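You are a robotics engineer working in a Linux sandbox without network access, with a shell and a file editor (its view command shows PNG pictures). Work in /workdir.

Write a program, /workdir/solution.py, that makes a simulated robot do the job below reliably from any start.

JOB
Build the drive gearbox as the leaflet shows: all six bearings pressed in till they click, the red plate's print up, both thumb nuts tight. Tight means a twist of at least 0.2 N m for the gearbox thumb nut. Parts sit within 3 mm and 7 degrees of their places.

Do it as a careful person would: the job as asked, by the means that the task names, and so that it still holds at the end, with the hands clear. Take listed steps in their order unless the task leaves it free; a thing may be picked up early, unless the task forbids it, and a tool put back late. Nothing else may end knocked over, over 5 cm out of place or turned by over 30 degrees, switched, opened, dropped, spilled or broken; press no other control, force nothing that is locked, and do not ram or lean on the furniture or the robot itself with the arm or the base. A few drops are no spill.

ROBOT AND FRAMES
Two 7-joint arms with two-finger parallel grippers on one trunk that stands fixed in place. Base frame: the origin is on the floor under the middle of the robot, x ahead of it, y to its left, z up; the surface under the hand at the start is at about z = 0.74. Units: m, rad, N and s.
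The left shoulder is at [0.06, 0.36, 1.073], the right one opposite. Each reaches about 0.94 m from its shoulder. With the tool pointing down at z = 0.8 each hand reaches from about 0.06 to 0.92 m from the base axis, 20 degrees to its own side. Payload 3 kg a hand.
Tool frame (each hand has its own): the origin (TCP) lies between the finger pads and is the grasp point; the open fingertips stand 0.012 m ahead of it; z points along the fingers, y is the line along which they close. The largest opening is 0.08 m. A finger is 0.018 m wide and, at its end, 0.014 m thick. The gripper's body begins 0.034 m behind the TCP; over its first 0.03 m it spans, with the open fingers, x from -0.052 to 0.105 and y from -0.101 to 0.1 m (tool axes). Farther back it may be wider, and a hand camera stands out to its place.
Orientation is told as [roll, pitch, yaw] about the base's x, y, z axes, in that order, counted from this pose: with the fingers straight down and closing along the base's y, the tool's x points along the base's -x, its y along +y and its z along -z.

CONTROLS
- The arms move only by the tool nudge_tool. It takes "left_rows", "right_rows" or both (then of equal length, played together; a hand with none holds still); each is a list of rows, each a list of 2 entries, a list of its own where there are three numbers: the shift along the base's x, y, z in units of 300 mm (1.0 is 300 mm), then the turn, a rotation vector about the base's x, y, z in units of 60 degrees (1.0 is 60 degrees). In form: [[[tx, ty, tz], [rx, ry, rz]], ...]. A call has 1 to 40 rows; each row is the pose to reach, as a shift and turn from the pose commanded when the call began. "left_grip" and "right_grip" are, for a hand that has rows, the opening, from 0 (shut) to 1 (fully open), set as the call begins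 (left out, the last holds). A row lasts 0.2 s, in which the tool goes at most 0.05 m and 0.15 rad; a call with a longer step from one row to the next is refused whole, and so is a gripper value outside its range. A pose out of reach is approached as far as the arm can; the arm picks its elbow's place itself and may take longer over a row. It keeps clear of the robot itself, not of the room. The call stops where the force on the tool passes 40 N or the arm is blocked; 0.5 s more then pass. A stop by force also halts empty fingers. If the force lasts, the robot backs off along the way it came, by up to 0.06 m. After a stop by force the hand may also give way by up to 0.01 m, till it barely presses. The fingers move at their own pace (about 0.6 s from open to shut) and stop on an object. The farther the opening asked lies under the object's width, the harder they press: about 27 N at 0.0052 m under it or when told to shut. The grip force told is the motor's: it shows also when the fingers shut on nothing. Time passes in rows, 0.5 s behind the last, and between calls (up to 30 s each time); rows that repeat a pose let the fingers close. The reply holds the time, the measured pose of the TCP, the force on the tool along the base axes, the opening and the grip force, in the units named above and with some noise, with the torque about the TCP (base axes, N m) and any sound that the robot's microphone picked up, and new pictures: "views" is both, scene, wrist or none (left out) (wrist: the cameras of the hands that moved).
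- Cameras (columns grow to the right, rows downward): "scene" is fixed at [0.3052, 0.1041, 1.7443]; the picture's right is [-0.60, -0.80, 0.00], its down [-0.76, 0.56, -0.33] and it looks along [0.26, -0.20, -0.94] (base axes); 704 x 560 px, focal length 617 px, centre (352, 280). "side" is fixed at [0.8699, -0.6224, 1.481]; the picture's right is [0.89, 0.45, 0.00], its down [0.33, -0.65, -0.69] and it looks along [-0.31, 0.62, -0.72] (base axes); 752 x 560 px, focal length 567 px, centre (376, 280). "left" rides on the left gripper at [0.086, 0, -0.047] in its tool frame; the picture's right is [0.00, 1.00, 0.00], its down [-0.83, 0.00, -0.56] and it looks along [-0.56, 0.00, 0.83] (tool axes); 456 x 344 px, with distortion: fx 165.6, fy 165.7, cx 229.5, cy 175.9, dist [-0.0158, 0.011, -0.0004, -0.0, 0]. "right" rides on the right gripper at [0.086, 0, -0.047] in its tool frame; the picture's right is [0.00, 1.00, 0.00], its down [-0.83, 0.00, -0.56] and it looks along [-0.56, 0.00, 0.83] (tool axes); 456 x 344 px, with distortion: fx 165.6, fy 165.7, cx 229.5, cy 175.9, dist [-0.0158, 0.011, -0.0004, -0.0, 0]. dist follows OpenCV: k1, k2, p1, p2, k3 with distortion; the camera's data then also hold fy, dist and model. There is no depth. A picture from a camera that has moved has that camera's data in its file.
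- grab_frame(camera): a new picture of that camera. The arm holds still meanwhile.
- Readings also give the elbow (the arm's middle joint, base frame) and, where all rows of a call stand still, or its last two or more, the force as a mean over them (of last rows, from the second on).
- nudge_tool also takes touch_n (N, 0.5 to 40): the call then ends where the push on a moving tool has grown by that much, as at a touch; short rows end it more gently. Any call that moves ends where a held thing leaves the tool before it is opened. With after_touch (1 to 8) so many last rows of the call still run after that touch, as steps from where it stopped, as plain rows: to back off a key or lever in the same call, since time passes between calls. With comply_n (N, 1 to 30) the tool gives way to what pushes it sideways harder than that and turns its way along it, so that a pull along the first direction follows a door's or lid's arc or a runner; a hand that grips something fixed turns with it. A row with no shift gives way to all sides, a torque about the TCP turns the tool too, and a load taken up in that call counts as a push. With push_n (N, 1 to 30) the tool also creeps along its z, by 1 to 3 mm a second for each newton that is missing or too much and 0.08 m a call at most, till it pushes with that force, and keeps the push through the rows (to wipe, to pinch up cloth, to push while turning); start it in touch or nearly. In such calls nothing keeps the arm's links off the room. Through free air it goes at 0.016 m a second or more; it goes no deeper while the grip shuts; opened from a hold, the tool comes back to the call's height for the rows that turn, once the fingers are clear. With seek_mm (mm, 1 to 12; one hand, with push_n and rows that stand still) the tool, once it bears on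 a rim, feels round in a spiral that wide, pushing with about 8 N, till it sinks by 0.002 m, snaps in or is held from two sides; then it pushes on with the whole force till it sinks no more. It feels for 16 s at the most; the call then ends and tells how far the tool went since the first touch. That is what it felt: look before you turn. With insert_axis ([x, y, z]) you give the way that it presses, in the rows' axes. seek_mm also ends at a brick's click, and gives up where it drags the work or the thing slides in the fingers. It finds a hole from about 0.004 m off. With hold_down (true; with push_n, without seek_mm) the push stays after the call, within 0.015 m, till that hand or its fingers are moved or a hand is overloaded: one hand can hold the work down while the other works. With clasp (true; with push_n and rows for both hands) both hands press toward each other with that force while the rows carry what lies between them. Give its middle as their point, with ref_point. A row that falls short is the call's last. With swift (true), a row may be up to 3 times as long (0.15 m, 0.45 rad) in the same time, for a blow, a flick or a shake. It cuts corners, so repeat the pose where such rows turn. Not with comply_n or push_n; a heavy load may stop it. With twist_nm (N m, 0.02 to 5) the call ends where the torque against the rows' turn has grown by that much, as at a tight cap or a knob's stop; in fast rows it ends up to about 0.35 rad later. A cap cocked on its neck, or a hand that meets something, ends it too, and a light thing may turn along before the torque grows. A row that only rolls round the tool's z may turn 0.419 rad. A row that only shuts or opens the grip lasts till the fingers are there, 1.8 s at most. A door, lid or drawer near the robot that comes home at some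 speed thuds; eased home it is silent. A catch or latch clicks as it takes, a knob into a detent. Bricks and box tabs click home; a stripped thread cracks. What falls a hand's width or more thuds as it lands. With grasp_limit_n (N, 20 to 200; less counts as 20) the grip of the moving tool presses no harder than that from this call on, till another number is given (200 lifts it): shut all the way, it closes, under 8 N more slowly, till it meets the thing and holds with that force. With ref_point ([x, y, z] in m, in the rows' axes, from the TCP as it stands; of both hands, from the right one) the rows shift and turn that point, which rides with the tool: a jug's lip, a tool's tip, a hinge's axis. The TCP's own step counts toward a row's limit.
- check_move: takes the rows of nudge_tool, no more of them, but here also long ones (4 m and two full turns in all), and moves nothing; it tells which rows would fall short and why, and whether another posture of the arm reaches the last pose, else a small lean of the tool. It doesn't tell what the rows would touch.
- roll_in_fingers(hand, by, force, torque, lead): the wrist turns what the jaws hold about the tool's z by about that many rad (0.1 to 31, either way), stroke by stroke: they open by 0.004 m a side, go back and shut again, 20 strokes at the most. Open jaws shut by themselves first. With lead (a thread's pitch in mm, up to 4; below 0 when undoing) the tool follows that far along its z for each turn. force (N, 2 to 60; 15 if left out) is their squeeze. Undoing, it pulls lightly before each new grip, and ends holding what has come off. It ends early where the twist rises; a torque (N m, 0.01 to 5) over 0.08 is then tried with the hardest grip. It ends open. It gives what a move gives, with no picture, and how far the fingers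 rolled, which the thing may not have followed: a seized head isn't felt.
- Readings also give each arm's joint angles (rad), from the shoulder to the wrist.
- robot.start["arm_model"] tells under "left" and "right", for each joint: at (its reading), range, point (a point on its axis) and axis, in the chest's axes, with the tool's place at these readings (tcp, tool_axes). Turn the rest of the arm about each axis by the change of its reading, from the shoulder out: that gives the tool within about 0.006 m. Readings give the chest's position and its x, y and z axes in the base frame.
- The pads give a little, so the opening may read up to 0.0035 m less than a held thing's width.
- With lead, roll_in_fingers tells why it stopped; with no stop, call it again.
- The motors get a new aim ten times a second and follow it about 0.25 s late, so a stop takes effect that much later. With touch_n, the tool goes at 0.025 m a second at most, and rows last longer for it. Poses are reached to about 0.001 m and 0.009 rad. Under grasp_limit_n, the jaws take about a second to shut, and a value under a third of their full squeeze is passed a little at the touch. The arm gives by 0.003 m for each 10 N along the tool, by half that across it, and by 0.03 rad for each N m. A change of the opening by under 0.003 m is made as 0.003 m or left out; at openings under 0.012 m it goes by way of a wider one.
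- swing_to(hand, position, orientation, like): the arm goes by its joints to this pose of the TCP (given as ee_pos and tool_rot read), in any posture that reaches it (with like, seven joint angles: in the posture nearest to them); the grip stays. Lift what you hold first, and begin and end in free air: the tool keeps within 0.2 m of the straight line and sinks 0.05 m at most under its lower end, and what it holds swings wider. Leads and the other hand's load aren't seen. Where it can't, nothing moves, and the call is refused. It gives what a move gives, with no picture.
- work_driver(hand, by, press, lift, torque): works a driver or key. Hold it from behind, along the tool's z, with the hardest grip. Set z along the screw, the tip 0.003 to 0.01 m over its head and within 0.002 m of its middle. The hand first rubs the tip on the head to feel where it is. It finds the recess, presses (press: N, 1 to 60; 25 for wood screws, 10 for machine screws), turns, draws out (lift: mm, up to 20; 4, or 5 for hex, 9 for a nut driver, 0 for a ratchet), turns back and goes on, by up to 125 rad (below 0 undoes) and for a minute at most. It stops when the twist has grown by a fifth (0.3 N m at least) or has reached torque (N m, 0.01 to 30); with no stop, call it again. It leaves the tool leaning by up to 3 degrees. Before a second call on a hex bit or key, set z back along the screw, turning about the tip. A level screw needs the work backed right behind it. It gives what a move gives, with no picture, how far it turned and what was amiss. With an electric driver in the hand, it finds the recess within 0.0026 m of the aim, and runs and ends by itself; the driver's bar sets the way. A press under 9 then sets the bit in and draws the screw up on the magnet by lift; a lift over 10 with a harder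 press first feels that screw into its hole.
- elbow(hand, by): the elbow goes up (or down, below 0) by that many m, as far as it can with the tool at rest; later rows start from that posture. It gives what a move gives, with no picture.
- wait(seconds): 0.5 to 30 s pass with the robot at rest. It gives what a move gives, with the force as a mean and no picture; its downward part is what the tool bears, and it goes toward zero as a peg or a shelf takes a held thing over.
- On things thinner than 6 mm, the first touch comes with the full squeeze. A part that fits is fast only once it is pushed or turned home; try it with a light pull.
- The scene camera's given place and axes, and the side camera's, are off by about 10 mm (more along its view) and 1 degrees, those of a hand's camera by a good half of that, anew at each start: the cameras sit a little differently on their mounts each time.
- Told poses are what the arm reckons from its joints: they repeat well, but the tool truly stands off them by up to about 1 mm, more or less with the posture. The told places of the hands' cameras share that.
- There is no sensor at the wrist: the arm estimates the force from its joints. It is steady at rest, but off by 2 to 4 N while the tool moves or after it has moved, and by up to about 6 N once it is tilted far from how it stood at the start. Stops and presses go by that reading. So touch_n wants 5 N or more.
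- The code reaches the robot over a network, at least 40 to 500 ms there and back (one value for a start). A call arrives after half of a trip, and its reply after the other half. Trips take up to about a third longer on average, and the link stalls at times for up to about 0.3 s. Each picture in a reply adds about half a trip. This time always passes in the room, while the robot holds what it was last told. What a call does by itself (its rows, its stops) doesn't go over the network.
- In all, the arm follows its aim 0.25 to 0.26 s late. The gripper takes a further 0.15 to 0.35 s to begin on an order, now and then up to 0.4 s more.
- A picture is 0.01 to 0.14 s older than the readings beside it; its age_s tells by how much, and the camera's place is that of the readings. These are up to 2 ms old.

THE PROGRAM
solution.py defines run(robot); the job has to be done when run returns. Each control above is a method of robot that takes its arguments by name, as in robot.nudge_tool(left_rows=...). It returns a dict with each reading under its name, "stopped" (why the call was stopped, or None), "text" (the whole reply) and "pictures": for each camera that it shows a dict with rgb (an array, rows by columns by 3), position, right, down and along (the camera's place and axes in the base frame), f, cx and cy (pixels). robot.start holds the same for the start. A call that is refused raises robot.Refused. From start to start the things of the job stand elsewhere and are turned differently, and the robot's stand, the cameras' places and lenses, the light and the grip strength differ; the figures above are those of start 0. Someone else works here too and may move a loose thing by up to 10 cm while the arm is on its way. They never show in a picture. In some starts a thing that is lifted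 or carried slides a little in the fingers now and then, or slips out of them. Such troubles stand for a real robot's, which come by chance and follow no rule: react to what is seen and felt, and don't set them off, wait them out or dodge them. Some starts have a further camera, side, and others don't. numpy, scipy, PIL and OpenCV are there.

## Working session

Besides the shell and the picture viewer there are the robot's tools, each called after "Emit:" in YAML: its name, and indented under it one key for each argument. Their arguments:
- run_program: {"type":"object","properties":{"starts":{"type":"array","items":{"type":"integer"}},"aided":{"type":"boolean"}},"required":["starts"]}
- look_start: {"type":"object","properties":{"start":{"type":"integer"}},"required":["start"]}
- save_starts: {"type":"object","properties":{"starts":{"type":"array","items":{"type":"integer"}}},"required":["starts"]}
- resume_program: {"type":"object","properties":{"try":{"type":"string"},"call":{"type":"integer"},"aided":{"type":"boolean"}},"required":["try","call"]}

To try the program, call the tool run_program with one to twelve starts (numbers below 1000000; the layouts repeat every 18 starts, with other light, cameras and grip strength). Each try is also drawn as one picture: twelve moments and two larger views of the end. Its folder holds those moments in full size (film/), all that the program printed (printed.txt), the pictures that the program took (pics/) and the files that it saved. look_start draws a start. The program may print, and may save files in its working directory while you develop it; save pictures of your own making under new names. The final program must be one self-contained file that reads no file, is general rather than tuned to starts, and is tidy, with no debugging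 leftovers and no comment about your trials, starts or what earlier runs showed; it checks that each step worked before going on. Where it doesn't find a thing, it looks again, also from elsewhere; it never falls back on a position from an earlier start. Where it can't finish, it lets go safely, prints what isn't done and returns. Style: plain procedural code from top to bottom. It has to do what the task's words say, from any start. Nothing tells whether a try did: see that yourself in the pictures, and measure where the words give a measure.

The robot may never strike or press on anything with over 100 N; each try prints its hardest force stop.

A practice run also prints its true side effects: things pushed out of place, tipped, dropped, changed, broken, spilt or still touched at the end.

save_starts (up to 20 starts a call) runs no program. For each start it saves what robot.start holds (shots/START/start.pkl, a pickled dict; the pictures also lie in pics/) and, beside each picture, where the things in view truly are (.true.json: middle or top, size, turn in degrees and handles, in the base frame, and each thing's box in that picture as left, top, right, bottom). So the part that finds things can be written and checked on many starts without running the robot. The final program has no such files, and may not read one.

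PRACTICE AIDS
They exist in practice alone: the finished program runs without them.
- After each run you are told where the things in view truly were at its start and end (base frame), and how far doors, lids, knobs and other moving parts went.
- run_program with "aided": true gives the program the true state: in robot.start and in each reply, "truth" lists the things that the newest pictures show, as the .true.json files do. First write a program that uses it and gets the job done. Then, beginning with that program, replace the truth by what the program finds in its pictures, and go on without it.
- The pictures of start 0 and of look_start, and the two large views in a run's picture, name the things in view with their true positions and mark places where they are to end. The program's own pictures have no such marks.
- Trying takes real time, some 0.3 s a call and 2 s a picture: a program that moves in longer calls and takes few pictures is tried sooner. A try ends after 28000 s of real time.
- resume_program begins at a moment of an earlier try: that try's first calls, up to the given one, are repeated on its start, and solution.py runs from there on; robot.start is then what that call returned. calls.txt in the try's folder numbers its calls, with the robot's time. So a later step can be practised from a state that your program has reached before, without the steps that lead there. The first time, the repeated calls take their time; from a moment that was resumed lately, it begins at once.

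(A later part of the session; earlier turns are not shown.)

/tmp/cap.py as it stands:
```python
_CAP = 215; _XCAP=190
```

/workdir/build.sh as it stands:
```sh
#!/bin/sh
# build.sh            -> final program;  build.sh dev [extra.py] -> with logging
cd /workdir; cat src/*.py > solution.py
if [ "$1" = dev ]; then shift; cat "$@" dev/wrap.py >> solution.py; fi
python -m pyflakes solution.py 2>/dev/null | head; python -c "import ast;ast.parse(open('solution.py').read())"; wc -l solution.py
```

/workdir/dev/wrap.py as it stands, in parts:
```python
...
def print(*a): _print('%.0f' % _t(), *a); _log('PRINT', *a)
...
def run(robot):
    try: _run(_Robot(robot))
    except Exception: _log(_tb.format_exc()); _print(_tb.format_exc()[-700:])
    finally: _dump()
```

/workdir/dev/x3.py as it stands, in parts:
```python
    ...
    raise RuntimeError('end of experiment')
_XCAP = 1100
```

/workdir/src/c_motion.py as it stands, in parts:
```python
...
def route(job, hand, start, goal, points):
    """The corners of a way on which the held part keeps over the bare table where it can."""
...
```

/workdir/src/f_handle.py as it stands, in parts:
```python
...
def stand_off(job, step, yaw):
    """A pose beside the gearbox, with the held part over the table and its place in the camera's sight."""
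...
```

```bash
cd /workdir; tail -22 runs/021_start205/out.txt | grep -v '^ ' | head -3; grep -n '# picture' runs/021_start205/out.txt | tail -4; tail -4 runs/021_start205/calls.txt | cut -c1-600; ls -la --time-style=full-iso runs/021_start205 | head; python - <<'EOF'
import cv2,glob,numpy as np
fs=sorted(glob.glob('/workdir/runs/021_start205/film/*'))[-2:]; print(fs)
ims=[cv2.imread(f) for f in fs]; print(ims[0].shape)
cv2.imwrite('/workdir/v/a.png',np.hstack(ims))
EOF
```

```text
RuntimeError: time cap

204: 180.5    # picture 28 left call 88
213: 193.7      # picture 29 left call 94
224: 202.4      # picture 30 left call 99
228: 209.4    # picture 31 left call 102
100 208.3 s nudge_tool
101 209.4 s nudge_tool
102 209.8 s grab_frame
103 216.6 s nudge_tool
total 4364
drwxr-xr-x  4 agent agent    4096 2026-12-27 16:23:41.612328156 +0000 .
drwxr-xr-x 45 agent agent    4096 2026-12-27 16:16:28.324347614 +0000 ..
-rw-r--r--  1 agent agent    2205 1970-01-01 00:00:00.000000000 +0000 calls.txt
drwxr-xr-x  2 agent agent    4096 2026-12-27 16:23:41.564328158 +0000 film
-rw-r--r--  1 agent agent 1404140 1970-01-01 00:00:00.000000000 +0000 film.png
-rw-r--r--  1 agent agent 2935426 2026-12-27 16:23:03.236329879 +0000 log.pkl
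-rw-r--r--  1 agent agent   22279 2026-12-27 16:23:03.220329880 +0000 out.txt
drwxr-xr-x  2 agent agent    4096 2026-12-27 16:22:47.219278142 +0000 pics
-rw-r--r--  1 agent agent     701 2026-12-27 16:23:03.220329880 +0000 printed.txt
['/workdir/runs/021_start205/film/10_196s.png', '/workdir/runs/021_start205/film/11_217s.png']
(400, 640, 3)
```

View /workdir/v/a.png

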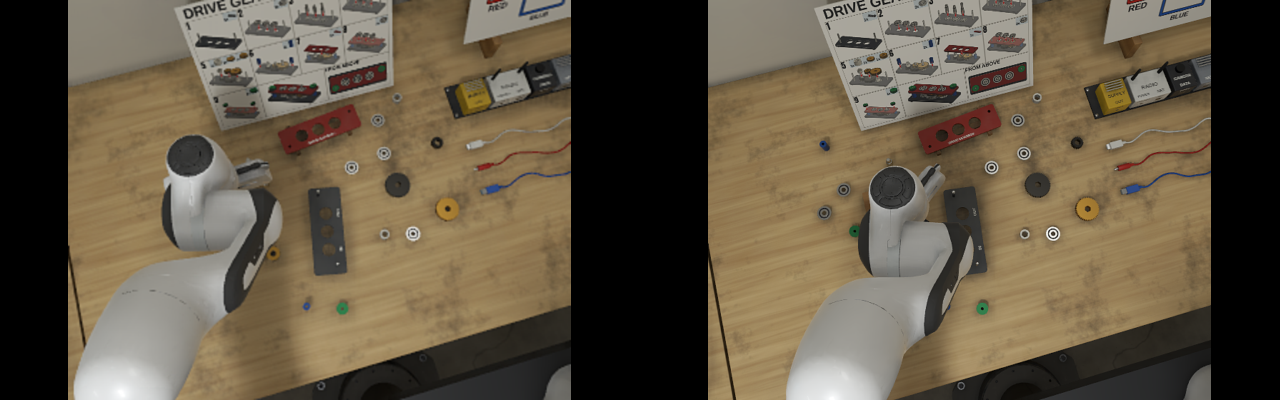

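```bash
cd /workdir; sed -i 's/_print(_tb.format_exc()\[-700:\])/_print(_tb.format_exc()[-120:])/' dev/wrap.py; sed -i 's/^_XCAP = 1100/_XCAP = 1150/' dev/x3.py; echo "_CAP = 1600" > /tmp/cap.py; ./build.sh dev dev/x2.py dev/x3.py /tmp/cap.py
```

```text
1482 solution.py
```

Emit:
run_program:
  starts: [200,202,203,209,210,211,201,204,205,206,207,208]
  aided: true

```text
start 200: the program ran to its end; ended at 1428 s after 903 calls; force stops 0; side effects: none; picture: runs/022_start200/film.png
truly, at the start (base frame, m): gearbox base middle [0.652, 0.049, 0.771], turned -84.0 degrees; front plate middle [0.815, 0.023, 0.757], turned -89.0 degrees; short gear shaft middle [0.655, 0.274, 0.764], turned -49.0 degrees; short gear shaft middle [0.736, 0.021, 0.764], turned 105.0 degrees; long gear shaft middle [0.631, 0.233, 0.78], turned -75.0 degrees; small black gear middle [0.789, -0.213, 0.746], turned -123.0 degrees; large black gear middle [0.458, 0.014, 0.746], turned 143.0 degrees; small bronze gear middle [0.544, -0.238, 0.746], turned -158.0 degrees; large bronze gear middle [0.706, -0.25, 0.746], turned 99.0 degrees; white spacer middle [0.521, 0.113, 0.747], turned -109.0 degrees; white spacer middle [0.823, -0.259, 0.747], turned 166.0 degrees; blue standoff middle [0.543, -0.081, 0.755], turned 85.0 degrees; blue standoff middle [0.584, 0.333, 0.755], turned 34.0 degrees; gearbox bearing middle [0.656, 0.365, 0.745], turned -118.0 degrees; gearbox bearing middle [0.72, 0.274, 0.745], turned -84.0 degrees; gearbox bearing middle [0.737, -0.146, 0.745], turned 168.0 degrees
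truly, at the end (base frame, m): gearbox base middle [0.653, 0.048, 0.771], turned -84.0 degrees; front plate middle [0.653, 0.047, 0.786], turned -84.0 degrees; short gear shaft middle [0.653, 0.05, 0.77], turned -31.0 degrees; short gear shaft middle [0.649, 0.09, 0.77], turned 148.0 degrees; long gear shaft middle [0.657, 0.01, 0.779], turned -72.0 degrees; small black gear middle [0.649, 0.09, 0.763], turned -32.0 degrees; large black gear middle [0.653, 0.05, 0.763], turned 149.0 degrees; small bronze gear middle [0.653, 0.05, 0.775], turned -151.0 degrees; large bronze gear middle [0.657, 0.01, 0.776], turned 108.0 degrees; white spacer middle [0.657, 0.01, 0.763], turned 167.0 degrees; white spacer middle [0.649, 0.09, 0.776], turned -152.0 degrees; blue standoff middle [0.631, 0.124, 0.769], turned 89.0 degrees; blue standoff middle [0.676, -0.03, 0.769], turned -32.0 degrees; gearbox bearing middle [0.653, 0.05, 0.752], turned -172.0 degrees; gearbox bearing middle [0.649, 0.09, 0.788], turned -25.0 degrees; gearbox bearing middle [0.653, 0.05, 0.788], turned -114.0 degrees
192 no click
766 no click
1079 Step 20: row 2 steps farther than a row can; nothing moved.
1104 Step 20: the arm fell short.
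1131 Step 20: the arm fell short.
1159 Step 20: the arm fell short.
1186 Step 20: the arm fell short.
1212 Step 20: the arm fell short.
1238 Step 20: the arm fell short.
1264 Step 20: the arm fell short.
1290 Step 20: the arm fell short.
1315 Step 20: the arm fell short.
1342 Step 20: the arm fell short.
1367 Step 20: the arm fell short.
1395 Step 20: the arm fell short.
1422 Step 20: the arm fell short.
1428 Not done: nut at OUT stud.

start 202: the program ran to its end; ended at 1276 s after 720 calls; force stops 1, the hardest at 40 N; side effects: none; picture: runs/022_start202/film.png
truly, at the start (base frame, m): gearbox base middle [0.45, 0.088, 0.771], turned -9.0 degrees; front plate middle [0.751, 0.09, 0.757], turned -99.0 degrees; short gear shaft middle [0.585, 0.112, 0.764], turned -115.0 degrees; short gear shaft middle [0.63, 0.191, 0.764], turned -133.0 degrees; long gear shaft middle [0.65, 0.246, 0.78], turned -92.0 degrees; small black gear middle [0.462, 0.207, 0.746], turned -173.0 degrees; large black gear middle [0.575, -0.137, 0.746], turned 6.0 degrees; small bronze gear middle [0.587, -0.223, 0.746], turned -160.0 degrees; large bronze gear middle [0.701, -0.163, 0.746], turned 96.0 degrees; white spacer middle [0.727, -0.097, 0.747], turned -130.0 degrees; white spacer middle [0.672, -0.078, 0.747], turned 109.0 degrees; blue standoff middle [0.547, 0.345, 0.755], turned -118.0 degrees; blue standoff middle [0.667, 0.309, 0.755], turned 169.0 degrees; gearbox bearing middle [0.384, 0.246, 0.745], turned 179.0 degrees; gearbox bearing middle [0.62, -0.054, 0.745], turned 96.0 degrees; gearbox bearing middle [0.521, -0.044, 0.745], turned -60.0 degrees
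truly, at the end (base frame, m): gearbox base middle [0.45, 0.088, 0.771], turned -9.0 degrees; front plate middle [0.751, 0.09, 0.757], turned -99.0 degrees; short gear shaft middle [0.585, 0.112, 0.764], turned -115.0 degrees; short gear shaft middle [0.63, 0.191, 0.764], turned -133.0 degrees; long gear shaft middle [0.65, 0.246, 0.78], turned -92.0 degrees; small black gear middle [0.462, 0.207, 0.746], turned -173.0 degrees; large black gear middle [0.575, -0.137, 0.746], turned 6.0 degrees; small bronze gear middle [0.587, -0.223, 0.746], turned -160.0 degrees; large bronze gear middle [0.701, -0.163, 0.746], turned 96.0 degrees; white spacer middle [0.727, -0.097, 0.747], turned -130.0 degrees; white spacer middle [0.672, -0.078, 0.747], turned 109.0 degrees; blue standoff middle [0.547, 0.345, 0.755], turned -118.0 degrees; blue standoff middle [0.667, 0.309, 0.755], turned 169.0 degrees; gearbox bearing middle [0.407, 0.094, 0.752], turned 73.0 degrees; gearbox bearing middle [0.35, 0.518, 0.745], turned 112.0 degrees; gearbox bearing middle [0.399, -0.019, 0.745], turned -81.0 degrees
118 Step 1: stopped in row 5 (left hand): the held thing left the tool; the commanded pose is now the measured one.
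163 Step 1: stopped in row 27 (right hand): the held thing left the tool; the commanded pose is now the measured one.
227 Step 1: stopped in row 2 (right hand): the force on the tool passed its limit at 40 N (the readings are from after the stop); the commanded pose is now the measured one.
414 Step 1: the bearing does not go on at IN.
622 Step 1: the bearing does not go on at IN.
844 Step 1: the bearing does not go on at IN.
1036 Step 1: the bearing does not go on at IN.
1088 Step 1: stopped in row 22 (right hand): the held thing left the tool; the commanded pose is now the measured one.
1248 Step 1: the bearing does not go on at IN.
1275 Not done: bearing at IN.
1275 Not done: bearing at MID.
1275 Not done: bearing at OUT.
1275 Not done: short shaft at IN.
1275 Not done: short shaft at MID.
1275 Not done: long shaft at OUT.
1275 Not done: small black gear at IN.
1275 Not done: large black gear at MID.
1275 Not done: spacer at OUT.
1275 Not done: spacer at IN.
1275 Not done: small bronze gear at MID.
1275 Not done: large bronze gear at OUT.
1275 Not done: standoff at IN stud.
1275 Not done: standoff at OUT stud.
1275 Not done: plate at MID.
1275 Not done: bearing at IN.
1275 Not done: bearing at MID.
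1275 Not done: bearing at OUT.
1275 Not done: nut at IN stud.
1275 Not done: nut at OUT stud.

start 203: the program ran to its end; ended at 1500 s after 857 calls; force stops 0; side effects: none; picture: runs/022_start203/film.png
truly, at the start (base frame, m): gearbox base middle [0.59, 0.065, 0.771], turned -90.0 degrees; front plate middle [0.747, 0.047, 0.757], turned -102.0 degrees; short gear shaft middle [0.635, 0.352, 0.764], turned -127.0 degrees; short gear shaft middle [0.434, 0.277, 0.764], turned -112.0 degrees; long gear shaft middle [0.744, 0.304, 0.78], turned -86.0 degrees; small black gear middle [0.796, -0.134, 0.746], turned 1.0 degrees; large black gear middle [0.382, -0.098, 0.746], turned -75.0 degrees; small bronze gear middle [0.762, -0.2, 0.746], turned 82.0 degrees; large bronze gear middle [0.635, -0.111, 0.746], turned 114.0 degrees; white spacer middle [0.525, -0.045, 0.747], turned 81.0 degrees; white spacer middle [0.49, -0.235, 0.747], turned -82.0 degrees; blue standoff middle [0.53, 0.121, 0.755], turned -131.0 degrees; blue standoff middle [0.526, 0.196, 0.755], turned -129.0 degrees; gearbox bearing middle [0.85, 0.346, 0.745], turned 6.0 degrees; gearbox bearing middle [0.468, -0.108, 0.745], turned -22.0 degrees; gearbox bearing middle [0.599, 0.239, 0.745], turned 32.0 degrees
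truly, at the end (base frame, m): gearbox base middle [0.589, 0.067, 0.771], turned -90.0 degrees; front plate middle [0.589, 0.066, 0.786], turned -90.0 degrees; short gear shaft middle [0.59, 0.069, 0.77], turned -129.0 degrees; short gear shaft middle [0.59, 0.11, 0.77], turned -88.0 degrees; long gear shaft middle [0.589, 0.029, 0.779], turned -60.0 degrees; small black gear middle [0.589, 0.11, 0.763], turned 92.0 degrees; large black gear middle [0.589, 0.069, 0.763], turned -69.0 degrees; small bronze gear middle [0.59, 0.069, 0.775], turned 111.0 degrees; large bronze gear middle [0.59, 0.029, 0.776], turned 120.0 degrees; white spacer middle [0.589, 0.11, 0.776], turned 152.0 degrees; white spacer middle [0.589, 0.029, 0.763], turned 180.0 degrees; blue standoff middle [0.603, -0.013, 0.769], turned 166.0 degrees; blue standoff middle [0.576, 0.145, 0.769], turned -121.0 degrees; gearbox bearing middle [0.589, 0.029, 0.788], turned -38.0 degrees; gearbox bearing middle [0.589, 0.069, 0.752], turned -79.0 degrees; gearbox bearing middle [0.589, 0.029, 0.752], turned 46.0 degrees
1117 Step 20: row 2 steps farther than a row can; nothing moved.
1144 Step 20: the arm fell short.
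1174 Step 20: the arm fell short.
1202 Step 20: the arm fell short.
1231 Step 20: the arm fell short.
1259 Step 20: the arm fell short.
1288 Step 20: the arm fell short.
1318 Step 20: the arm fell short.
1348 Step 20: the arm fell short.
1377 Step 20: the arm fell short.
1406 Step 20: the arm fell short.
1436 Step 20: the arm fell short.
1465 Step 20: the arm fell short.
1494 Step 20: the arm fell short.
1500 Not done: nut at OUT stud.

start 209: the program ran to its end; ended at 1602 s after 872 calls; force stops 0; side effects: none; picture: runs/022_start209/film.png
truly, at the start (base frame, m): gearbox base middle [0.617, 0.001, 0.771], turned -92.0 degrees; front plate middle [0.772, 0.054, 0.757], turned -91.0 degrees; short gear shaft middle [0.577, 0.339, 0.764], turned -117.0 degrees; short gear shaft middle [0.564, 0.139, 0.764], turned -45.0 degrees; long gear shaft middle [0.663, 0.249, 0.78], turned -99.0 degrees; small black gear middle [0.698, -0.114, 0.746], turned 119.0 degrees; large black gear middle [0.541, -0.242, 0.746], turned 173.0 degrees; small bronze gear middle [0.416, -0.196, 0.746], turned -25.0 degrees; large bronze gear middle [0.652, -0.207, 0.746], turned -136.0 degrees; white spacer middle [0.626, -0.275, 0.747], turned -128.0 degrees; white spacer middle [0.777, -0.266, 0.747], turned -114.0 degrees; blue standoff middle [0.752, 0.205, 0.755], turned -98.0 degrees; blue standoff middle [0.804, 0.289, 0.755], turned 94.0 degrees; gearbox bearing middle [0.661, 0.384, 0.745], turned -77.0 degrees; gearbox bearing middle [0.497, 0.223, 0.745], turned 85.0 degrees; gearbox bearing middle [0.539, -0.092, 0.745], turned 37.0 degrees
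truly, at the end (base frame, m): gearbox base middle [0.618, 0.0, 0.771], turned -92.0 degrees; front plate middle [0.618, -0.002, 0.786], turned -92.0 degrees; short gear shaft middle [0.618, 0.002, 0.77], turned -148.0 degrees; short gear shaft middle [0.62, 0.043, 0.77], turned 43.0 degrees; long gear shaft middle [0.617, -0.038, 0.779], turned -124.0 degrees; small black gear middle [0.62, 0.043, 0.763], turned -137.0 degrees; large black gear middle [0.618, 0.002, 0.763], turned 150.0 degrees; small bronze gear middle [0.618, 0.002, 0.775], turned -27.0 degrees; large bronze gear middle [0.617, -0.039, 0.776], turned -124.0 degrees; white spacer middle [0.617, -0.038, 0.763], turned 116.0 degrees; white spacer middle [0.62, 0.042, 0.776], turned 43.0 degrees; blue standoff middle [0.63, -0.081, 0.769], turned -131.0 degrees; blue standoff middle [0.607, 0.078, 0.769], turned 68.0 degrees; gearbox bearing middle [0.618, 0.002, 0.752], turned -95.0 degrees; gearbox bearing middle [0.62, 0.042, 0.788], turned 145.0 degrees; gearbox bearing middle [0.62, 0.043, 0.752], turned -12.0 degrees
839 no click
1210 Step 20: row 2 steps farther than a row can; nothing moved.
1252 Step 20: no nut where it was seen.
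1290 Step 20: the arm fell short.
1329 Step 20: the arm fell short.
1369 Step 20: the arm fell short.
1409 Step 20: the arm fell short.
1446 Step 20: the arm fell short.
1484 Step 20: the arm fell short.
1521 Step 20: the arm fell short.
1559 Step 20: the arm fell short.
1597 Step 20: the arm fell short.
f _t() > _CAP: raise RuntimeError('time cap')
                    ^^^^^^^^^^^^^^^^^^^^^^^^^^^^^^
RuntimeError: time cap

start 210: the program ran to its end; ended at 741 s after 423 calls; force stops 0; side effects: gb plate is still touched; picture: runs/022_start210/film.png
truly, at the start (base frame, m): gearbox base middle [0.55, 0.052, 0.771], turned 88.0 degrees; front plate middle [0.816, -0.055, 0.757], turned -87.0 degrees; short gear shaft middle [0.758, 0.096, 0.764], turned 112.0 degrees; short gear shaft middle [0.517, 0.205, 0.764], turned 135.0 degrees; long gear shaft middle [0.753, 0.187, 0.78], turned -91.0 degrees; small black gear middle [0.722, -0.135, 0.746], turned -54.0 degrees; large black gear middle [0.875, -0.328, 0.746], turned -169.0 degrees; small bronze gear middle [0.667, -0.051, 0.746], turned -87.0 degrees; large bronze gear middle [0.655, -0.231, 0.746], turned 167.0 degrees; white spacer middle [0.416, -0.126, 0.747], turned 75.0 degrees; white spacer middle [0.741, -0.013, 0.747], turned 103.0 degrees; blue standoff middle [0.741, 0.05, 0.755], turned 63.0 degrees; blue standoff middle [0.718, -0.074, 0.755], turned -161.0 degrees; gearbox bearing middle [0.717, 0.26, 0.745], turned -115.0 degrees; gearbox bearing middle [0.594, 0.186, 0.745], turned -97.0 degrees; gearbox bearing middle [0.497, 0.276, 0.745], turned 149.0 degrees
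truly, at the end (base frame, m): gearbox base middle [0.55, 0.052, 0.771], turned 88.0 degrees; front plate middle [0.399, -0.263, 0.823], turned -96.0 degrees; short gear shaft middle [0.549, 0.05, 0.77], turned 92.0 degrees; short gear shaft middle [0.548, 0.009, 0.77], turned 180.0 degrees; long gear shaft middle [0.55, 0.091, 0.779], turned 63.0 degrees; small black gear middle [0.548, 0.009, 0.763], turned 60.0 degrees; large black gear middle [0.55, 0.05, 0.763], turned 90.0 degrees; small bronze gear middle [0.549, 0.05, 0.775], turned -26.0 degrees; large bronze gear middle [0.55, 0.091, 0.776], turned -177.0 degrees; white spacer middle [0.551, 0.091, 0.763], turned 63.0 degrees; white spacer middle [0.548, 0.009, 0.776], turned 60.0 degrees; blue standoff middle [0.538, 0.133, 0.769], turned 9.0 degrees; blue standoff middle [0.561, -0.027, 0.769], turned 68.0 degrees; gearbox bearing middle [0.551, 0.09, 0.752], turned -121.0 degrees; gearbox bearing middle [0.594, 0.186, 0.745], turned -97.0 degrees; gearbox bearing middle [0.549, 0.009, 0.752], turned 99.0 degrees
648 Step 15: something lies where the plate was to be laid.
661 Step 15: something lies where the plate was to be laid.
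674 Step 15: something lies where the plate was to be laid.
685 Step 15: something lies where the plate was to be laid.
696 Step 15: something lies where the plate was to be laid.
712 Step 15: something lies where the plate was to be laid.
727 Step 15: something lies where the plate was to be laid.
732 Step 15: no free place on the table.
733 Step 15: no free place on the table.
734 Step 15: no free place on the table.
735 Step 15: no free place on the table.
736 Step 15: no free place on the table.
737 Step 15: no free place on the table.
738 Step 15: no free place on the table.
739 While clearing the hands: no free place on the table.
740 While clearing the hands: no free place on the table.
741 While clearing the hands: no free place on the table.
741 Not done: plate at MID.
741 Not done: bearing at IN.
741 Not done: bearing at MID.
741 Not done: bearing at OUT.
741 Not done: nut at IN stud.
741 Not done: nut at OUT stud.

start 211: the program ran to its end; ended at 448 s after 244 calls; force stops 0; side effects: none; picture: runs/022_start211/film.png
truly, at the start (base frame, m): gearbox base middle [0.503, 0.042, 0.771], turned 37.0 degrees; front plate middle [0.776, 0.073, 0.757], turned -83.0 degrees; short gear shaft middle [0.697, 0.261, 0.764], turned 76.0 degrees; short gear shaft middle [0.642, 0.355, 0.764], turned 110.0 degrees; long gear shaft middle [0.665, 0.197, 0.78], turned -83.0 degrees; small black gear middle [0.701, -0.269, 0.746], turned -179.0 degrees; large black gear middle [0.526, -0.189, 0.746], turned -62.0 degrees; small bronze gear middle [0.736, -0.223, 0.746], turned -2.0 degrees; large bronze gear middle [0.653, -0.204, 0.746], turned 177.0 degrees; white spacer middle [0.524, -0.265, 0.747], turned -19.0 degrees; white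 spacer middle [0.636, -0.05, 0.747], turned 177.0 degrees; blue standoff middle [0.456, 0.241, 0.755], turned 33.0 degrees; blue standoff middle [0.599, -0.105, 0.755], turned 155.0 degrees; gearbox bearing middle [0.554, 0.352, 0.745], turned -59.0 degrees; gearbox bearing middle [0.686, 0.006, 0.745], turned -25.0 degrees; gearbox bearing middle [0.8, 0.312, 0.745], turned -5.0 degrees
truly, at the end (base frame, m): gearbox base middle [0.503, 0.042, 0.771], turned 37.0 degrees; front plate middle [0.776, 0.073, 0.757], turned -83.0 degrees; short gear shaft middle [0.469, 0.016, 0.77], turned -68.0 degrees; short gear shaft middle [0.642, 0.355, 0.764], turned 110.0 degrees; long gear shaft middle [0.665, 0.197, 0.78], turned -83.0 degrees; small black gear middle [0.701, -0.269, 0.746], turned -179.0 degrees; large black gear middle [0.526, -0.189, 0.746], turned -62.0 degrees; small bronze gear middle [0.736, -0.223, 0.746], turned -2.0 degrees; large bronze gear middle [0.653, -0.204, 0.746], turned 177.0 degrees; white spacer middle [0.524, -0.265, 0.747], turned -19.0 degrees; white spacer middle [0.636, -0.05, 0.747], turned 177.0 degrees; blue standoff middle [0.456, 0.241, 0.755], turned 33.0 degrees; blue standoff middle [0.599, -0.105, 0.755], turned 155.0 degrees; gearbox bearing middle [0.534, 0.065, 0.752], turned 117.0 degrees; gearbox bearing middle [0.469, 0.016, 0.752], turned -169.0 degrees; gearbox bearing middle [0.8, 0.312, 0.745], turned -5.0 degrees
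236 Step 5: no short shaft where it was seen.
269 Step 5: the short shaft is not between the fingers.
299 Step 5: the short shaft is not between the fingers.
325 Step 5: the short shaft is not between the fingers.
353 Step 5: the short shaft is not between the fingers.
383 Step 5: the short shaft is not between the fingers.
413 Step 5: the short shaft is not between the fingers.
442 Step 5: the short shaft is not between the fingers.
448 Not done: short shaft at MID.
448 Not done: long shaft at OUT.
448 Not done: small black gear at IN.
448 Not done: large black gear at MID.
448 Not done: spacer at OUT.
448 Not done: spacer at IN.
448 Not done: small bronze gear at MID.
448 Not done: large bronze gear at OUT.
448 Not done: standoff at IN stud.
448 Not done: standoff at OUT stud.
448 Not done: plate at MID.
448 Not done: bearing at IN.
448 Not done: bearing at MID.
448 Not done: bearing at OUT.
448 Not done: nut at IN stud.
448 Not done: nut at OUT stud.

start 201: the program ran to its end; ended at 1170 s after 695 calls; force stops 0; side effects: none; picture: runs/022_start201/film.png
truly, at the start (base frame, m): gearbox base middle [0.59, -0.085, 0.771], turned -90.0 degrees; front plate middle [0.755, -0.04, 0.757], turned -94.0 degrees; short gear shaft middle [0.59, 0.122, 0.764], turned -134.0 degrees; short gear shaft middle [0.672, -0.05, 0.764], turned 160.0 degrees; long gear shaft middle [0.73, 0.162, 0.78], turned -66.0 degrees; small black gear middle [0.721, -0.295, 0.746], turned -5.0 degrees; large black gear middle [0.531, -0.295, 0.746], turned -68.0 degrees; small bronze gear middle [0.621, -0.245, 0.746], turned 12.0 degrees; large bronze gear middle [0.649, -0.324, 0.746], turned 134.0 degrees; white spacer middle [0.673, -0.241, 0.747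], turned -142.0 degrees; white spacer middle [0.686, -0.113, 0.747], turned 61.0 degrees; blue standoff middle [0.418, -0.078, 0.755], turned 73.0 degrees; blue standoff middle [0.515, 0.193, 0.755], turned 18.0 degrees; gearbox bearing middle [0.461, 0.066, 0.745], turned -145.0 degrees; gearbox bearing middle [0.462, -0.13, 0.745], turned -44.0 degrees; gearbox bearing middle [0.446, 0.149, 0.745], turned 152.0 degrees
truly, at the end (base frame, m): gearbox base middle [0.59, -0.085, 0.771], turned -90.0 degrees; front plate middle [0.755, -0.04, 0.757], turned -94.0 degrees; short gear shaft middle [0.541, 0.121, 0.764], turned 135.0 degrees; short gear shaft middle [0.672, -0.05, 0.764], turned 160.0 degrees; long gear shaft middle [0.721, 0.24, 0.773], turned -20.0 degrees; small black gear middle [0.722, -0.28, 0.746], turned -44.0 degrees; large black gear middle [0.542, -0.28, 0.746], turned -112.0 degrees; small bronze gear middle [0.64, -0.26, 0.746], turned 100.0 degrees; large bronze gear middle [0.432, -0.273, 0.746], turned 117.0 degrees; white spacer middle [0.675, -0.187, 0.747], turned -121.0 degrees; white spacer middle [0.686, -0.113, 0.747], turned 61.0 degrees; blue standoff middle [0.401, -0.08, 0.755], turned 104.0 degrees; blue standoff middle [0.501, 0.201, 0.755], turned 77.0 degrees; gearbox bearing middle [0.461, 0.066, 0.745], turned -145.0 degrees; gearbox bearing middle [0.462, -0.13, 0.745], turned -44.0 degrees; gearbox bearing middle [0.446, 0.149, 0.745], turned 152.0 degrees
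  File "solution.py", line 1407, in install
    raise RuntimeError('end of experiment')
RuntimeError: end of experiment

start 204: the program ran to its end; ended at 1179 s after 676 calls; force stops 0; side effects: none; picture: runs/022_start204/film.png
truly, at the start (base frame, m): gearbox base middle [0.499, -0.078, 0.771], turned 178.0 degrees; front plate middle [0.779, -0.105, 0.757], turned -89.0 degrees; short gear shaft middle [0.751, 0.066, 0.764], turned 160.0 degrees; short gear shaft middle [0.636, 0.24, 0.764], turned 63.0 degrees; long gear shaft middle [0.618, 0.123, 0.78], turned -102.0 degrees; small black gear middle [0.573, 0.059, 0.746], turned -42.0 degrees; large black gear middle [0.559, -0.347, 0.746], turned -26.0 degrees; small bronze gear middle [0.579, -0.178, 0.746], turned -52.0 degrees; large bronze gear middle [0.767, -0.343, 0.746], turned -4.0 degrees; white spacer middle [0.712, -0.178, 0.747], turned -83.0 degrees; white spacer middle [0.68, -0.095, 0.747], turned 112.0 degrees; blue standoff middle [0.796, 0.101, 0.755], turned -76.0 degrees; blue standoff middle [0.666, 0.043, 0.755], turned -89.0 degrees; gearbox bearing middle [0.644, -0.176, 0.745], turned -167.0 degrees; gearbox bearing middle [0.666, -0.008, 0.745], turned 78.0 degrees; gearbox bearing middle [0.386, -0.256, 0.745], turned 9.0 degrees
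truly, at the end (base frame, m): gearbox base middle [0.499, -0.078, 0.771], turned 178.0 degrees; front plate middle [0.779, -0.105, 0.757], turned -89.0 degrees; short gear shaft middle [0.73, 0.059, 0.764], turned 156.0 degrees; short gear shaft middle [0.599, 0.3, 0.764], turned 109.0 degrees; long gear shaft middle [0.499, 0.061, 0.773], turned -129.0 degrees; small black gear middle [0.421, 0.08, 0.746], turned -60.0 degrees; large black gear middle [0.601, -0.28, 0.746], turned -64.0 degrees; small bronze gear middle [0.56, -0.179, 0.746], turned -46.0 degrees; large bronze gear middle [0.499, -0.24, 0.746], turned 8.0 degrees; white spacer middle [0.712, -0.178, 0.747], turned -83.0 degrees; white spacer middle [0.66, -0.08, 0.747], turned 149.0 degrees; blue standoff middle [0.796, 0.101, 0.755], turned -76.0 degrees; blue standoff middle [0.72, 0.14, 0.755], turned 120.0 degrees; gearbox bearing middle [0.644, -0.176, 0.745], turned -167.0 degrees; gearbox bearing middle [0.659, -0.001, 0.745], turned 78.0 degrees; gearbox bearing middle [0.447, -0.196, 0.745], turned -24.0 degrees
  File "solution.py", line 1407, in install
    raise RuntimeError('end of experiment')
RuntimeError: end of experiment

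start 205: the program ran to its end; ended at 1171 s after 627 calls; force stops 0; side effects: none; picture: runs/022_start205/film.png
truly, at the start (base frame, m): gearbox base middle [0.546, 0.052, 0.771], turned -11.0 degrees; front plate middle [0.776, 0.005, 0.757], turned -84.0 degrees; short gear shaft middle [0.778, 0.148, 0.764], turned 37.0 degrees; short gear shaft middle [0.682, 0.156, 0.764], turned -160.0 degrees; long gear shaft middle [0.665, 0.236, 0.78], turned -92.0 degrees; small black gear middle [0.673, -0.249, 0.746], turned 102.0 degrees; large black gear middle [0.603, -0.13, 0.746], turned -143.0 degrees; small bronze gear middle [0.529, 0.181, 0.746], turned -2.0 degrees; large bronze gear middle [0.566, -0.241, 0.746], turned -151.0 degrees; white spacer middle [0.803, -0.193, 0.747], turned -83.0 degrees; white spacer middle [0.503, -0.068, 0.747], turned 152.0 degrees; blue standoff middle [0.407, 0.132, 0.755], turned 8.0 degrees; blue standoff middle [0.821, 0.313, 0.755], turned -101.0 degrees; gearbox bearing middle [0.671, 0.349, 0.745], turned -95.0 degrees; gearbox bearing middle [0.67, -0.041, 0.745], turned -89.0 degrees; gearbox bearing middle [0.711, 0.296, 0.745], turned 80.0 degrees
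truly, at the end (base frame, m): gearbox base middle [0.542, 0.052, 0.771], turned -13.0 degrees; front plate middle [0.776, 0.005, 0.757], turned -84.0 degrees; short gear shaft middle [0.739, 0.239, 0.764], turned 72.0 degrees; short gear shaft middle [0.419, -0.021, 0.764], turned 43.0 degrees; long gear shaft middle [0.607, 0.146, 0.746], turned 61.0 degrees; small black gear middle [0.682, -0.24, 0.746], turned 84.0 degrees; large black gear middle [0.58, -0.12, 0.746], turned 170.0 degrees; small bronze gear middle [0.503, 0.184, 0.746], turned -8.0 degrees; large bronze gear middle [0.439, -0.174, 0.746], turned -132.0 degrees; white spacer middle [0.803, -0.193, 0.747], turned -83.0 degrees; white spacer middle [0.5, -0.04, 0.747], turned -161.0 degrees; blue standoff middle [0.416, 0.111, 0.755], turned -27.0 degrees; blue standoff middle [0.755, 0.131, 0.748], turned -29.0 degrees; gearbox bearing middle [0.52, 0.319, 0.745], turned -110.0 degrees; gearbox bearing middle [0.681, -0.04, 0.745], turned -62.0 degrees; gearbox bearing middle [0.711, 0.296, 0.745], turned 80.0 degrees
  File "solution.py", line 1407, in install
    raise RuntimeError('end of experiment')
RuntimeError: end of experiment

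start 206: the program ran to its end; ended at 1181 s after 666 calls; force stops 0; side effects: none; picture: runs/022_start206/film.png
truly, at the start (base frame, m): gearbox base middle [0.522, 0.066, 0.771], turned -66.0 degrees; front plate middle [0.82, 0.057, 0.757], turned -88.0 degrees; short gear shaft middle [0.618, 0.385, 0.764], turned 61.0 degrees; short gear shaft middle [0.738, 0.124, 0.764], turned -23.0 degrees; long gear shaft middle [0.727, 0.25, 0.78], turned -98.0 degrees; small black gear middle [0.735, -0.129, 0.746], turned 151.0 degrees; large black gear middle [0.62, -0.208, 0.746], turned 79.0 degrees; small bronze gear middle [0.615, -0.107, 0.746], turned 79.0 degrees; large bronze gear middle [0.508, -0.119, 0.746], turned -8.0 degrees; white spacer middle [0.818, -0.147, 0.747], turned 47.0 degrees; white spacer middle [0.747, -0.079, 0.747], turned 40.0 degrees; blue standoff middle [0.645, 0.001, 0.755], turned -150.0 degrees; blue standoff middle [0.637, 0.127, 0.755], turned -31.0 degrees; gearbox bearing middle [0.651, 0.173, 0.745], turned -11.0 degrees; gearbox bearing middle [0.715, 0.384, 0.745], turned -30.0 degrees; gearbox bearing middle [0.676, 0.078, 0.745], turned 118.0 degrees
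truly, at the end (base frame, m): gearbox base middle [0.524, 0.067, 0.771], turned -64.0 degrees; front plate middle [0.82, 0.057, 0.757], turned -88.0 degrees; short gear shaft middle [0.56, 0.321, 0.764], turned 164.0 degrees; short gear shaft middle [0.692, 0.128, 0.764], turned -2.0 degrees; long gear shaft middle [0.651, 0.082, 0.746], turned -38.0 degrees; small black gear middle [0.41, 0.104, 0.746], turned 173.0 degrees; large black gear middle [0.639, -0.18, 0.746], turned 25.0 degrees; small bronze gear middle [0.598, -0.079, 0.746], turned 19.0 degrees; large bronze gear middle [0.521, -0.12, 0.746], turned 24.0 degrees; white spacer middle [0.818, -0.147, 0.747], turned 47.0 degrees; white spacer middle [0.521, -0.22, 0.747], turned 17.0 degrees; blue standoff middle [0.46, -0.039, 0.755], turned -23.0 degrees; blue standoff middle [0.602, 0.121, 0.755], turned -22.0 degrees; gearbox bearing middle [0.651, 0.173, 0.745], turned -11.0 degrees; gearbox bearing middle [0.715, 0.384, 0.745], turned -30.0 degrees; gearbox bearing middle [0.677, 0.077, 0.745], turned 118.0 degrees
  File "solution.py", line 1407, in install
    raise RuntimeError('end of experiment')
RuntimeError: end of experiment

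start 207: the program ran to its end; ended at 1173 s after 723 calls; force stops 0; side effects: none; picture: runs/022_start207/film.png
truly, at the start (base frame, m): gearbox base middle [0.483, -0.242, 0.771], turned -3.0 degrees; front plate middle [0.764, -0.013, 0.757], turned -81.0 degrees; short gear shaft middle [0.57, 0.059, 0.764], turned -121.0 degrees; short gear shaft middle [0.628, 0.092, 0.764], turned -13.0 degrees; long gear shaft middle [0.65, 0.232, 0.78], turned -86.0 degrees; small black gear middle [0.54, 0.015, 0.746], turned -3.0 degrees; large black gear middle [0.389, -0.092, 0.746], turned -85.0 degrees; small bronze gear middle [0.446, 0.065, 0.746], turned -143.0 degrees; large bronze gear middle [0.709, -0.237, 0.746], turned 168.0 degrees; white spacer middle [0.528, -0.07, 0.747], turned -42.0 degrees; white spacer middle [0.614, -0.249, 0.747], turned 8.0 degrees; blue standoff middle [0.745, 0.145, 0.755], turned -92.0 degrees; blue standoff middle [0.597, -0.176, 0.755], turned -98.0 degrees; gearbox bearing middle [0.561, 0.156, 0.745], turned -103.0 degrees; gearbox bearing middle [0.614, 0.011, 0.745], turned -82.0 degrees; gearbox bearing middle [0.593, -0.071, 0.745], turned -164.0 degrees
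truly, at the end (base frame, m): gearbox base middle [0.483, -0.242, 0.771], turned -3.0 degrees; front plate middle [0.764, -0.013, 0.757], turned -81.0 degrees; short gear shaft middle [0.376, -0.236, 0.746], turned 6.0 degrees; short gear shaft middle [0.619, 0.101, 0.764], turned 6.0 degrees; long gear shaft middle [0.471, -0.322, 0.746], turned 45.0 degrees; small black gear middle [0.481, 0.142, 0.746], turned -39.0 degrees; large black gear middle [0.381, -0.099, 0.746], turned -96.0 degrees; small bronze gear middle [0.353, 0.159, 0.746], turned -108.0 degrees; large bronze gear middle [0.7, -0.219, 0.746], turned 174.0 degrees; white spacer middle [0.452, -0.102, 0.747], turned -60.0 degrees; white spacer middle [0.66, -0.139, 0.747], turned 21.0 degrees; blue standoff middle [0.644, -0.072, 0.755], turned -25.0 degrees; blue standoff middle [0.561, 0.081, 0.755], turned -92.0 degrees; gearbox bearing middle [0.561, 0.156, 0.745], turned -103.0 degrees; gearbox bearing middle [0.621, 0.021, 0.745], turned -70.0 degrees; gearbox bearing middle [0.593, -0.071, 0.745], turned -164.0 degrees
  File "solution.py", line 1407, in install
    raise RuntimeError('end of experiment')
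RuntimeError: end of experiment

start 208: the program ran to its end; ended at 1188 s after 646 calls; force stops 0; side effects: none; picture: runs/022_start208/film.png
truly, at the start (base frame, m): gearbox base middle [0.59, 0.015, 0.771], turned -90.0 degrees; front plate middle [0.778, -0.001, 0.757], turned -93.0 degrees; short gear shaft middle [0.5, 0.22, 0.764], turned 43.0 degrees; short gear shaft middle [0.484, -0.016, 0.764], turned 44.0 degrees; long gear shaft middle [0.649, 0.223, 0.78], turned -97.0 degrees; small black gear middle [0.5, -0.181, 0.746], turned 144.0 degrees; large black gear middle [0.847, -0.257, 0.746], turned 142.0 degrees; small bronze gear middle [0.702, 0.056, 0.746], turned 174.0 degrees; large bronze gear middle [0.748, -0.183, 0.746], turned -109.0 degrees; white spacer middle [0.593, -0.222, 0.747], turned 171.0 degrees; white spacer middle [0.495, -0.245, 0.747], turned -122.0 degrees; blue standoff middle [0.647, 0.142, 0.755], turned 179.0 degrees; blue standoff middle [0.643, 0.355, 0.755], turned 113.0 degrees; gearbox bearing middle [0.824, 0.27, 0.745], turned -41.0 degrees; gearbox bearing middle [0.541, 0.162, 0.745], turned 82.0 degrees; gearbox bearing middle [0.446, 0.121, 0.745], turned -17.0 degrees
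truly, at the end (base frame, m): gearbox base middle [0.59, 0.015, 0.771], turned -90.0 degrees; front plate middle [0.778, -0.001, 0.757], turned -93.0 degrees; short gear shaft middle [0.715, 0.361, 0.764], turned -12.0 degrees; short gear shaft middle [0.459, -0.08, 0.764], turned 9.0 degrees; long gear shaft middle [0.728, 0.239, 0.746], turned -112.0 degrees; small black gear middle [0.48, -0.18, 0.746], turned 160.0 degrees; large black gear middle [0.847, -0.257, 0.746], turned 142.0 degrees; small bronze gear middle [0.471, 0.029, 0.746], turned 139.0 degrees; large bronze gear middle [0.74, -0.216, 0.746], turned 83.0 degrees; white spacer middle [0.593, -0.222, 0.747], turned 171.0 degrees; white spacer middle [0.479, -0.259, 0.747], turned -173.0 degrees; blue standoff middle [0.576, 0.189, 0.755], turned 178.0 degrees; blue standoff middle [0.559, 0.321, 0.755], turned 58.0 degrees; gearbox bearing middle [0.824, 0.27, 0.745], turned -41.0 degrees; gearbox bearing middle [0.541, 0.162, 0.745], turned 82.0 degrees; gearbox bearing middle [0.44, 0.1, 0.745], turned 7.0 degrees
  File "solution.py", line 1407, in install
    raise RuntimeError('end of experiment')
RuntimeError: end of experiment
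```

```bash
cd /workdir
for s in 201 204 205 206 207 208; do echo == $s; grep -E 'CARRIED|LOST|again' runs/022_start$s/out.txt | sed 's/  */ /g; s/CARRIED //; s/ F \[[^]]*\]//; s/stopped in //; s/ the held thing left.*\[/ left [/' | awk '{ if ($0 ~ /LOST/) printf "\n   %s\n", $0; else { n=NF; printf "%s%s:%s(%s) ", substr($2,1,2), substr($3,1,2), $(n-2), $n } } END {print ""}' | cut -c1-420; done
```

```text
== 201
shsh:0.2(0.0) stdz:1.4(0.0) 
    190.7 LOST large bronze gear row 17 (right hand): left [ 420.5 -280.9 777. -180. 4. 9. ]
losh:-0.3(0.0) 
    259.3 LOST nut the nut is not between the fingers [ 523.6 -123.2 756.9 -5. 5. 0. ]
shsh:-0.2(-0.4) 
    330.9 LOST spacer row 9 (right hand): left [ 656.7 -150.1 823.5 305. 1. -2. ]
stdz:0.0(0.0) bedz:0.1(-0.3) labl:0.8(0.0) smbl:4.4(-0.4) smbr:0.6(0.0) shsh:-0.1(0.0) stdz:-0.1(0.0) losh:0.1(-1.1) nudz:0.1(0.0) shsh:-0.1(0.0) stdz:-0.2(0.0) bedz:-0.3(-0.4) labl:0.2(0.0) smbl:0.0(0.0) smbr:0.1(0.0) shsh:0.5(-1.9) stdz:0.0(-0.4) losh:0.2(0.0) nudz:0.1(0.0) shsh:3.2(-0.4) stdz:0.0(0.0) bedz:0.1(0.0) labl:4.6(-0.4) smbl:0.2(0.0) smbr:-0.3(0.0) 
== 204
shsh:22.8(-5.0) stdz:-0.2(0.1) labr:0.2(0.0) losh:0.1(-0.1) nudz:0.1(0.0) shsh:0.1(0.0) spdz:0.0(0.0) stdz:-0.2(0.0) bedz:-0.2(0.0) labl:0.1(0.0) smbl:-0.1(0.0) smbr:-0.3(0.0) shsh:21.6(-3.7) stdz:0.1(0.0) labr:0.1(0.0) losh:2.3(-0.2) nudz:-0.4(0.0) shsh:0.4(-1.2) spdz:-0.2(0.0) stdz:0.2(0.0) 
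    776.6 LOST bearing row 9 (left hand): left [ 389.4 -251. 775.9 -1332. 6. -2. ]
labl:0.0(0.0) smbl:2.0(0.0) smbr:-0.1(0.0) shsh:1.7(-0.2) stdz:0.0(0.0) labr:-0.2(0.0) losh:-0.1(0.0) 
   1047.4 LOST nut row 8 (left hand): left [ 596.6 196.7 807.8 -705. 4. 2. ]
shsh:8.8(-0.5) spdz:1.8(0.0) stdz:0.2(0.0) 
== 205
shsh:0.2(-0.3) stdz:-0.2(0.0) labr:0.3(0.0) losh:-0.2(0.0) nudz:0.1(0.0) shsh:-0.5(0.0) spdz:0.1(0.3) 
    353.4 LOST standoff row 15 (left hand): left [ 734.5 134.9 835.8 1073. -5. 2. ]
bedz:0.2(0.0) labl:0.1(0.0) smbl:0.5(0.0) 
    514.1 LOST small bronze gear row 6 (right hand): left [435.3 185.8 772.8 155. 0. -5. ]
shsh:0.4(0.0) 
    594.3 LOST standoff row 10 (left hand): left [ 434.5 113.7 816.7 -2656. 7. 2. ]

    636.6 LOST large bronze gear row 8 (right hand): left [ 423.2 -124.8 782.6 63. 0. -4. ]
losh:17.0(-4.5) 
    726.6 LOST nut row 8 (left hand): left [501.4 232.2 785.3 674. 0. -9. ]
shsh:0.3(-1.7) spdz:0.0(0.0) bedz:2.5(0.0) labl:-0.1(0.0) smbl:0.3(0.4) shsh:-0.3(0.0) 
    964.6 LOST long shaft no long shaft where it was seen [ 580.5 159.8 852.8 -814. 5. 3. ]
nudz:0.0(-0.3) shsh:-0.3(0.0) spdz:-0.1(0.0) bedz:0.1(0.0) labl:0.0(0.0) 
== 206
shsh:0.2(0.0) stdz:0.1(0.0) labr:0.0(0.0) 
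    199.8 LOST long shaft row 14 (left hand): left [595.1 61.6 805.8 -26. -4. -2. ]
nudz:-0.2(0.0) shsh:-0.1(0.0) spdz:-0.3(0.0) stdz:-0.4(0.0) bedz:0.2(0.0) labl:0.0(0.0) 
    442.9 LOST small black gear row 28 (right hand): left [ 413.4 144. 799. -274. 4. -7. ]
smbr:0.2(0.0) 
    515.3 LOST short shaft row 8 (left hand): left [636.8 129.6 794.1 286. -3. -2. ]
stdz:0.0(0.0) labr:-0.1(0.0) nudz:0.0(0.0) shsh:0.0(0.0) spdz:-0.2(0.0) stdz:-0.3(0.0) bedz:0.2(0.0) labl:0.1(-0.4) smbr:0.0(0.0) shsh:0.0(0.0) stdz:1.1(0.0) labr:0.0(0.0) 
    975.6 LOST nut row 15 (left hand): left [ 396.5 228.1 800.1 -677. 4. -2. ]
shsh:0.0(0.0) spdz:0.0(0.0) stdz:-0.2(0.0) bedz:-0.2(0.0) labl:0.3(0.0) 
== 207
shsh:-0.3(0.0) stdz:0.1(0.0) labr:-0.1(0.0) 
    210.3 LOST long shaft row 29 (left hand): left [ 519.2 -297.7 806.3 -913. 2. -2. ]
nudz:0.2(0.0) shsh:0.2(0.0) 
    305.1 LOST spacer the spacer is not between the fingers [526.5 -69.1 754.9 586. 2. -5. ]
stdz:0.4(0.3) 
    393.8 LOST bearing row 18 (left hand): left [390.7 78.4 776.2 361. 4. 0. ]
labl:0.2(0.0) smbl:0.1(0.0) smbr:-0.2(0.0) 
    528.6 LOST short shaft row 22 (right hand): left [ 354.3 -272. 792.6 -932. 0. 3. ]
stdz:-0.1(0.0) labr:0.0(0.0) nudz:-0.1(0.4) shsh:0.1(-0.4) spdz:-0.1(0.0) stdz:0.0(0.0) 
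    757.5 LOST bearing row 5 (right hand): left [ 438.6 -266.2 825.7 -1142. -2. 5. ]
labl:0.5(0.0) smbl:0.3(0.0) smbr:0.1(0.0) shsh:0.2(0.0) 
    916.5 LOST standoff row 14 (left hand): left [ 625.7 -111.4 807.9 -31. 3. 3. ]
labr:0.0(0.0) nudz:-0.1(0.0) shsh:-0.1(0.0) stdz:0.0(0.0) bedz:0.1(0.0) labl:0.1(0.0) smbl:8.0(0.0) 
   1152.3 LOST small bronze gear row 7 (right hand): left [318.3 122.9 773.1 670. -2. -1. ]

== 208
shsh:0.2(-1.4) 
    126.2 LOST standoff no standoff where it was seen [ 648.7 143.4 830.1 1237. 3. 2. ]
labr:0.0(0.0) losh:-0.1(0.0) nudz:-0.2(0.0) shsh:0.1(-0.1) spdz:-0.1(0.0) stdz:0.0(0.0) bedz:-0.2(0.2) smbl:-0.1(0.0) smbr:0.0(0.0) shsh:0.1(0.0) stdz:-0.1(0.0) labr:-0.3(0.0) 
    599.8 LOST long shaft row 17 (left hand): left [ 688. 290.5 802.2 -312. -2. 2. ]
nudz:-0.6(0.0) shsh:0.1(0.0) spdz:-0.1(0.1) stdz:-0.1(0.0) bedz:0.0(0.0) smbl:-0.2(0.0) 
    852.6 LOST small bronze gear row 8 (left hand): left [ 494.4 18.9 801. -1614. 2. -9. ]

    908.1 LOST short shaft row 20 (left hand): left [ 650.4 366.3 796.5 -246. -3. 4. ]
stdz:0.1(0.2) 
   1008.5 LOST large bronze gear row 13 (right hand): left [ 740.5 -219.9 776. -794. 2. 3. ]
nudz:0.2(0.0) shsh:0.3(0.0) spdz:0.1(0.0) stdz:0.1(0.3) 
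```

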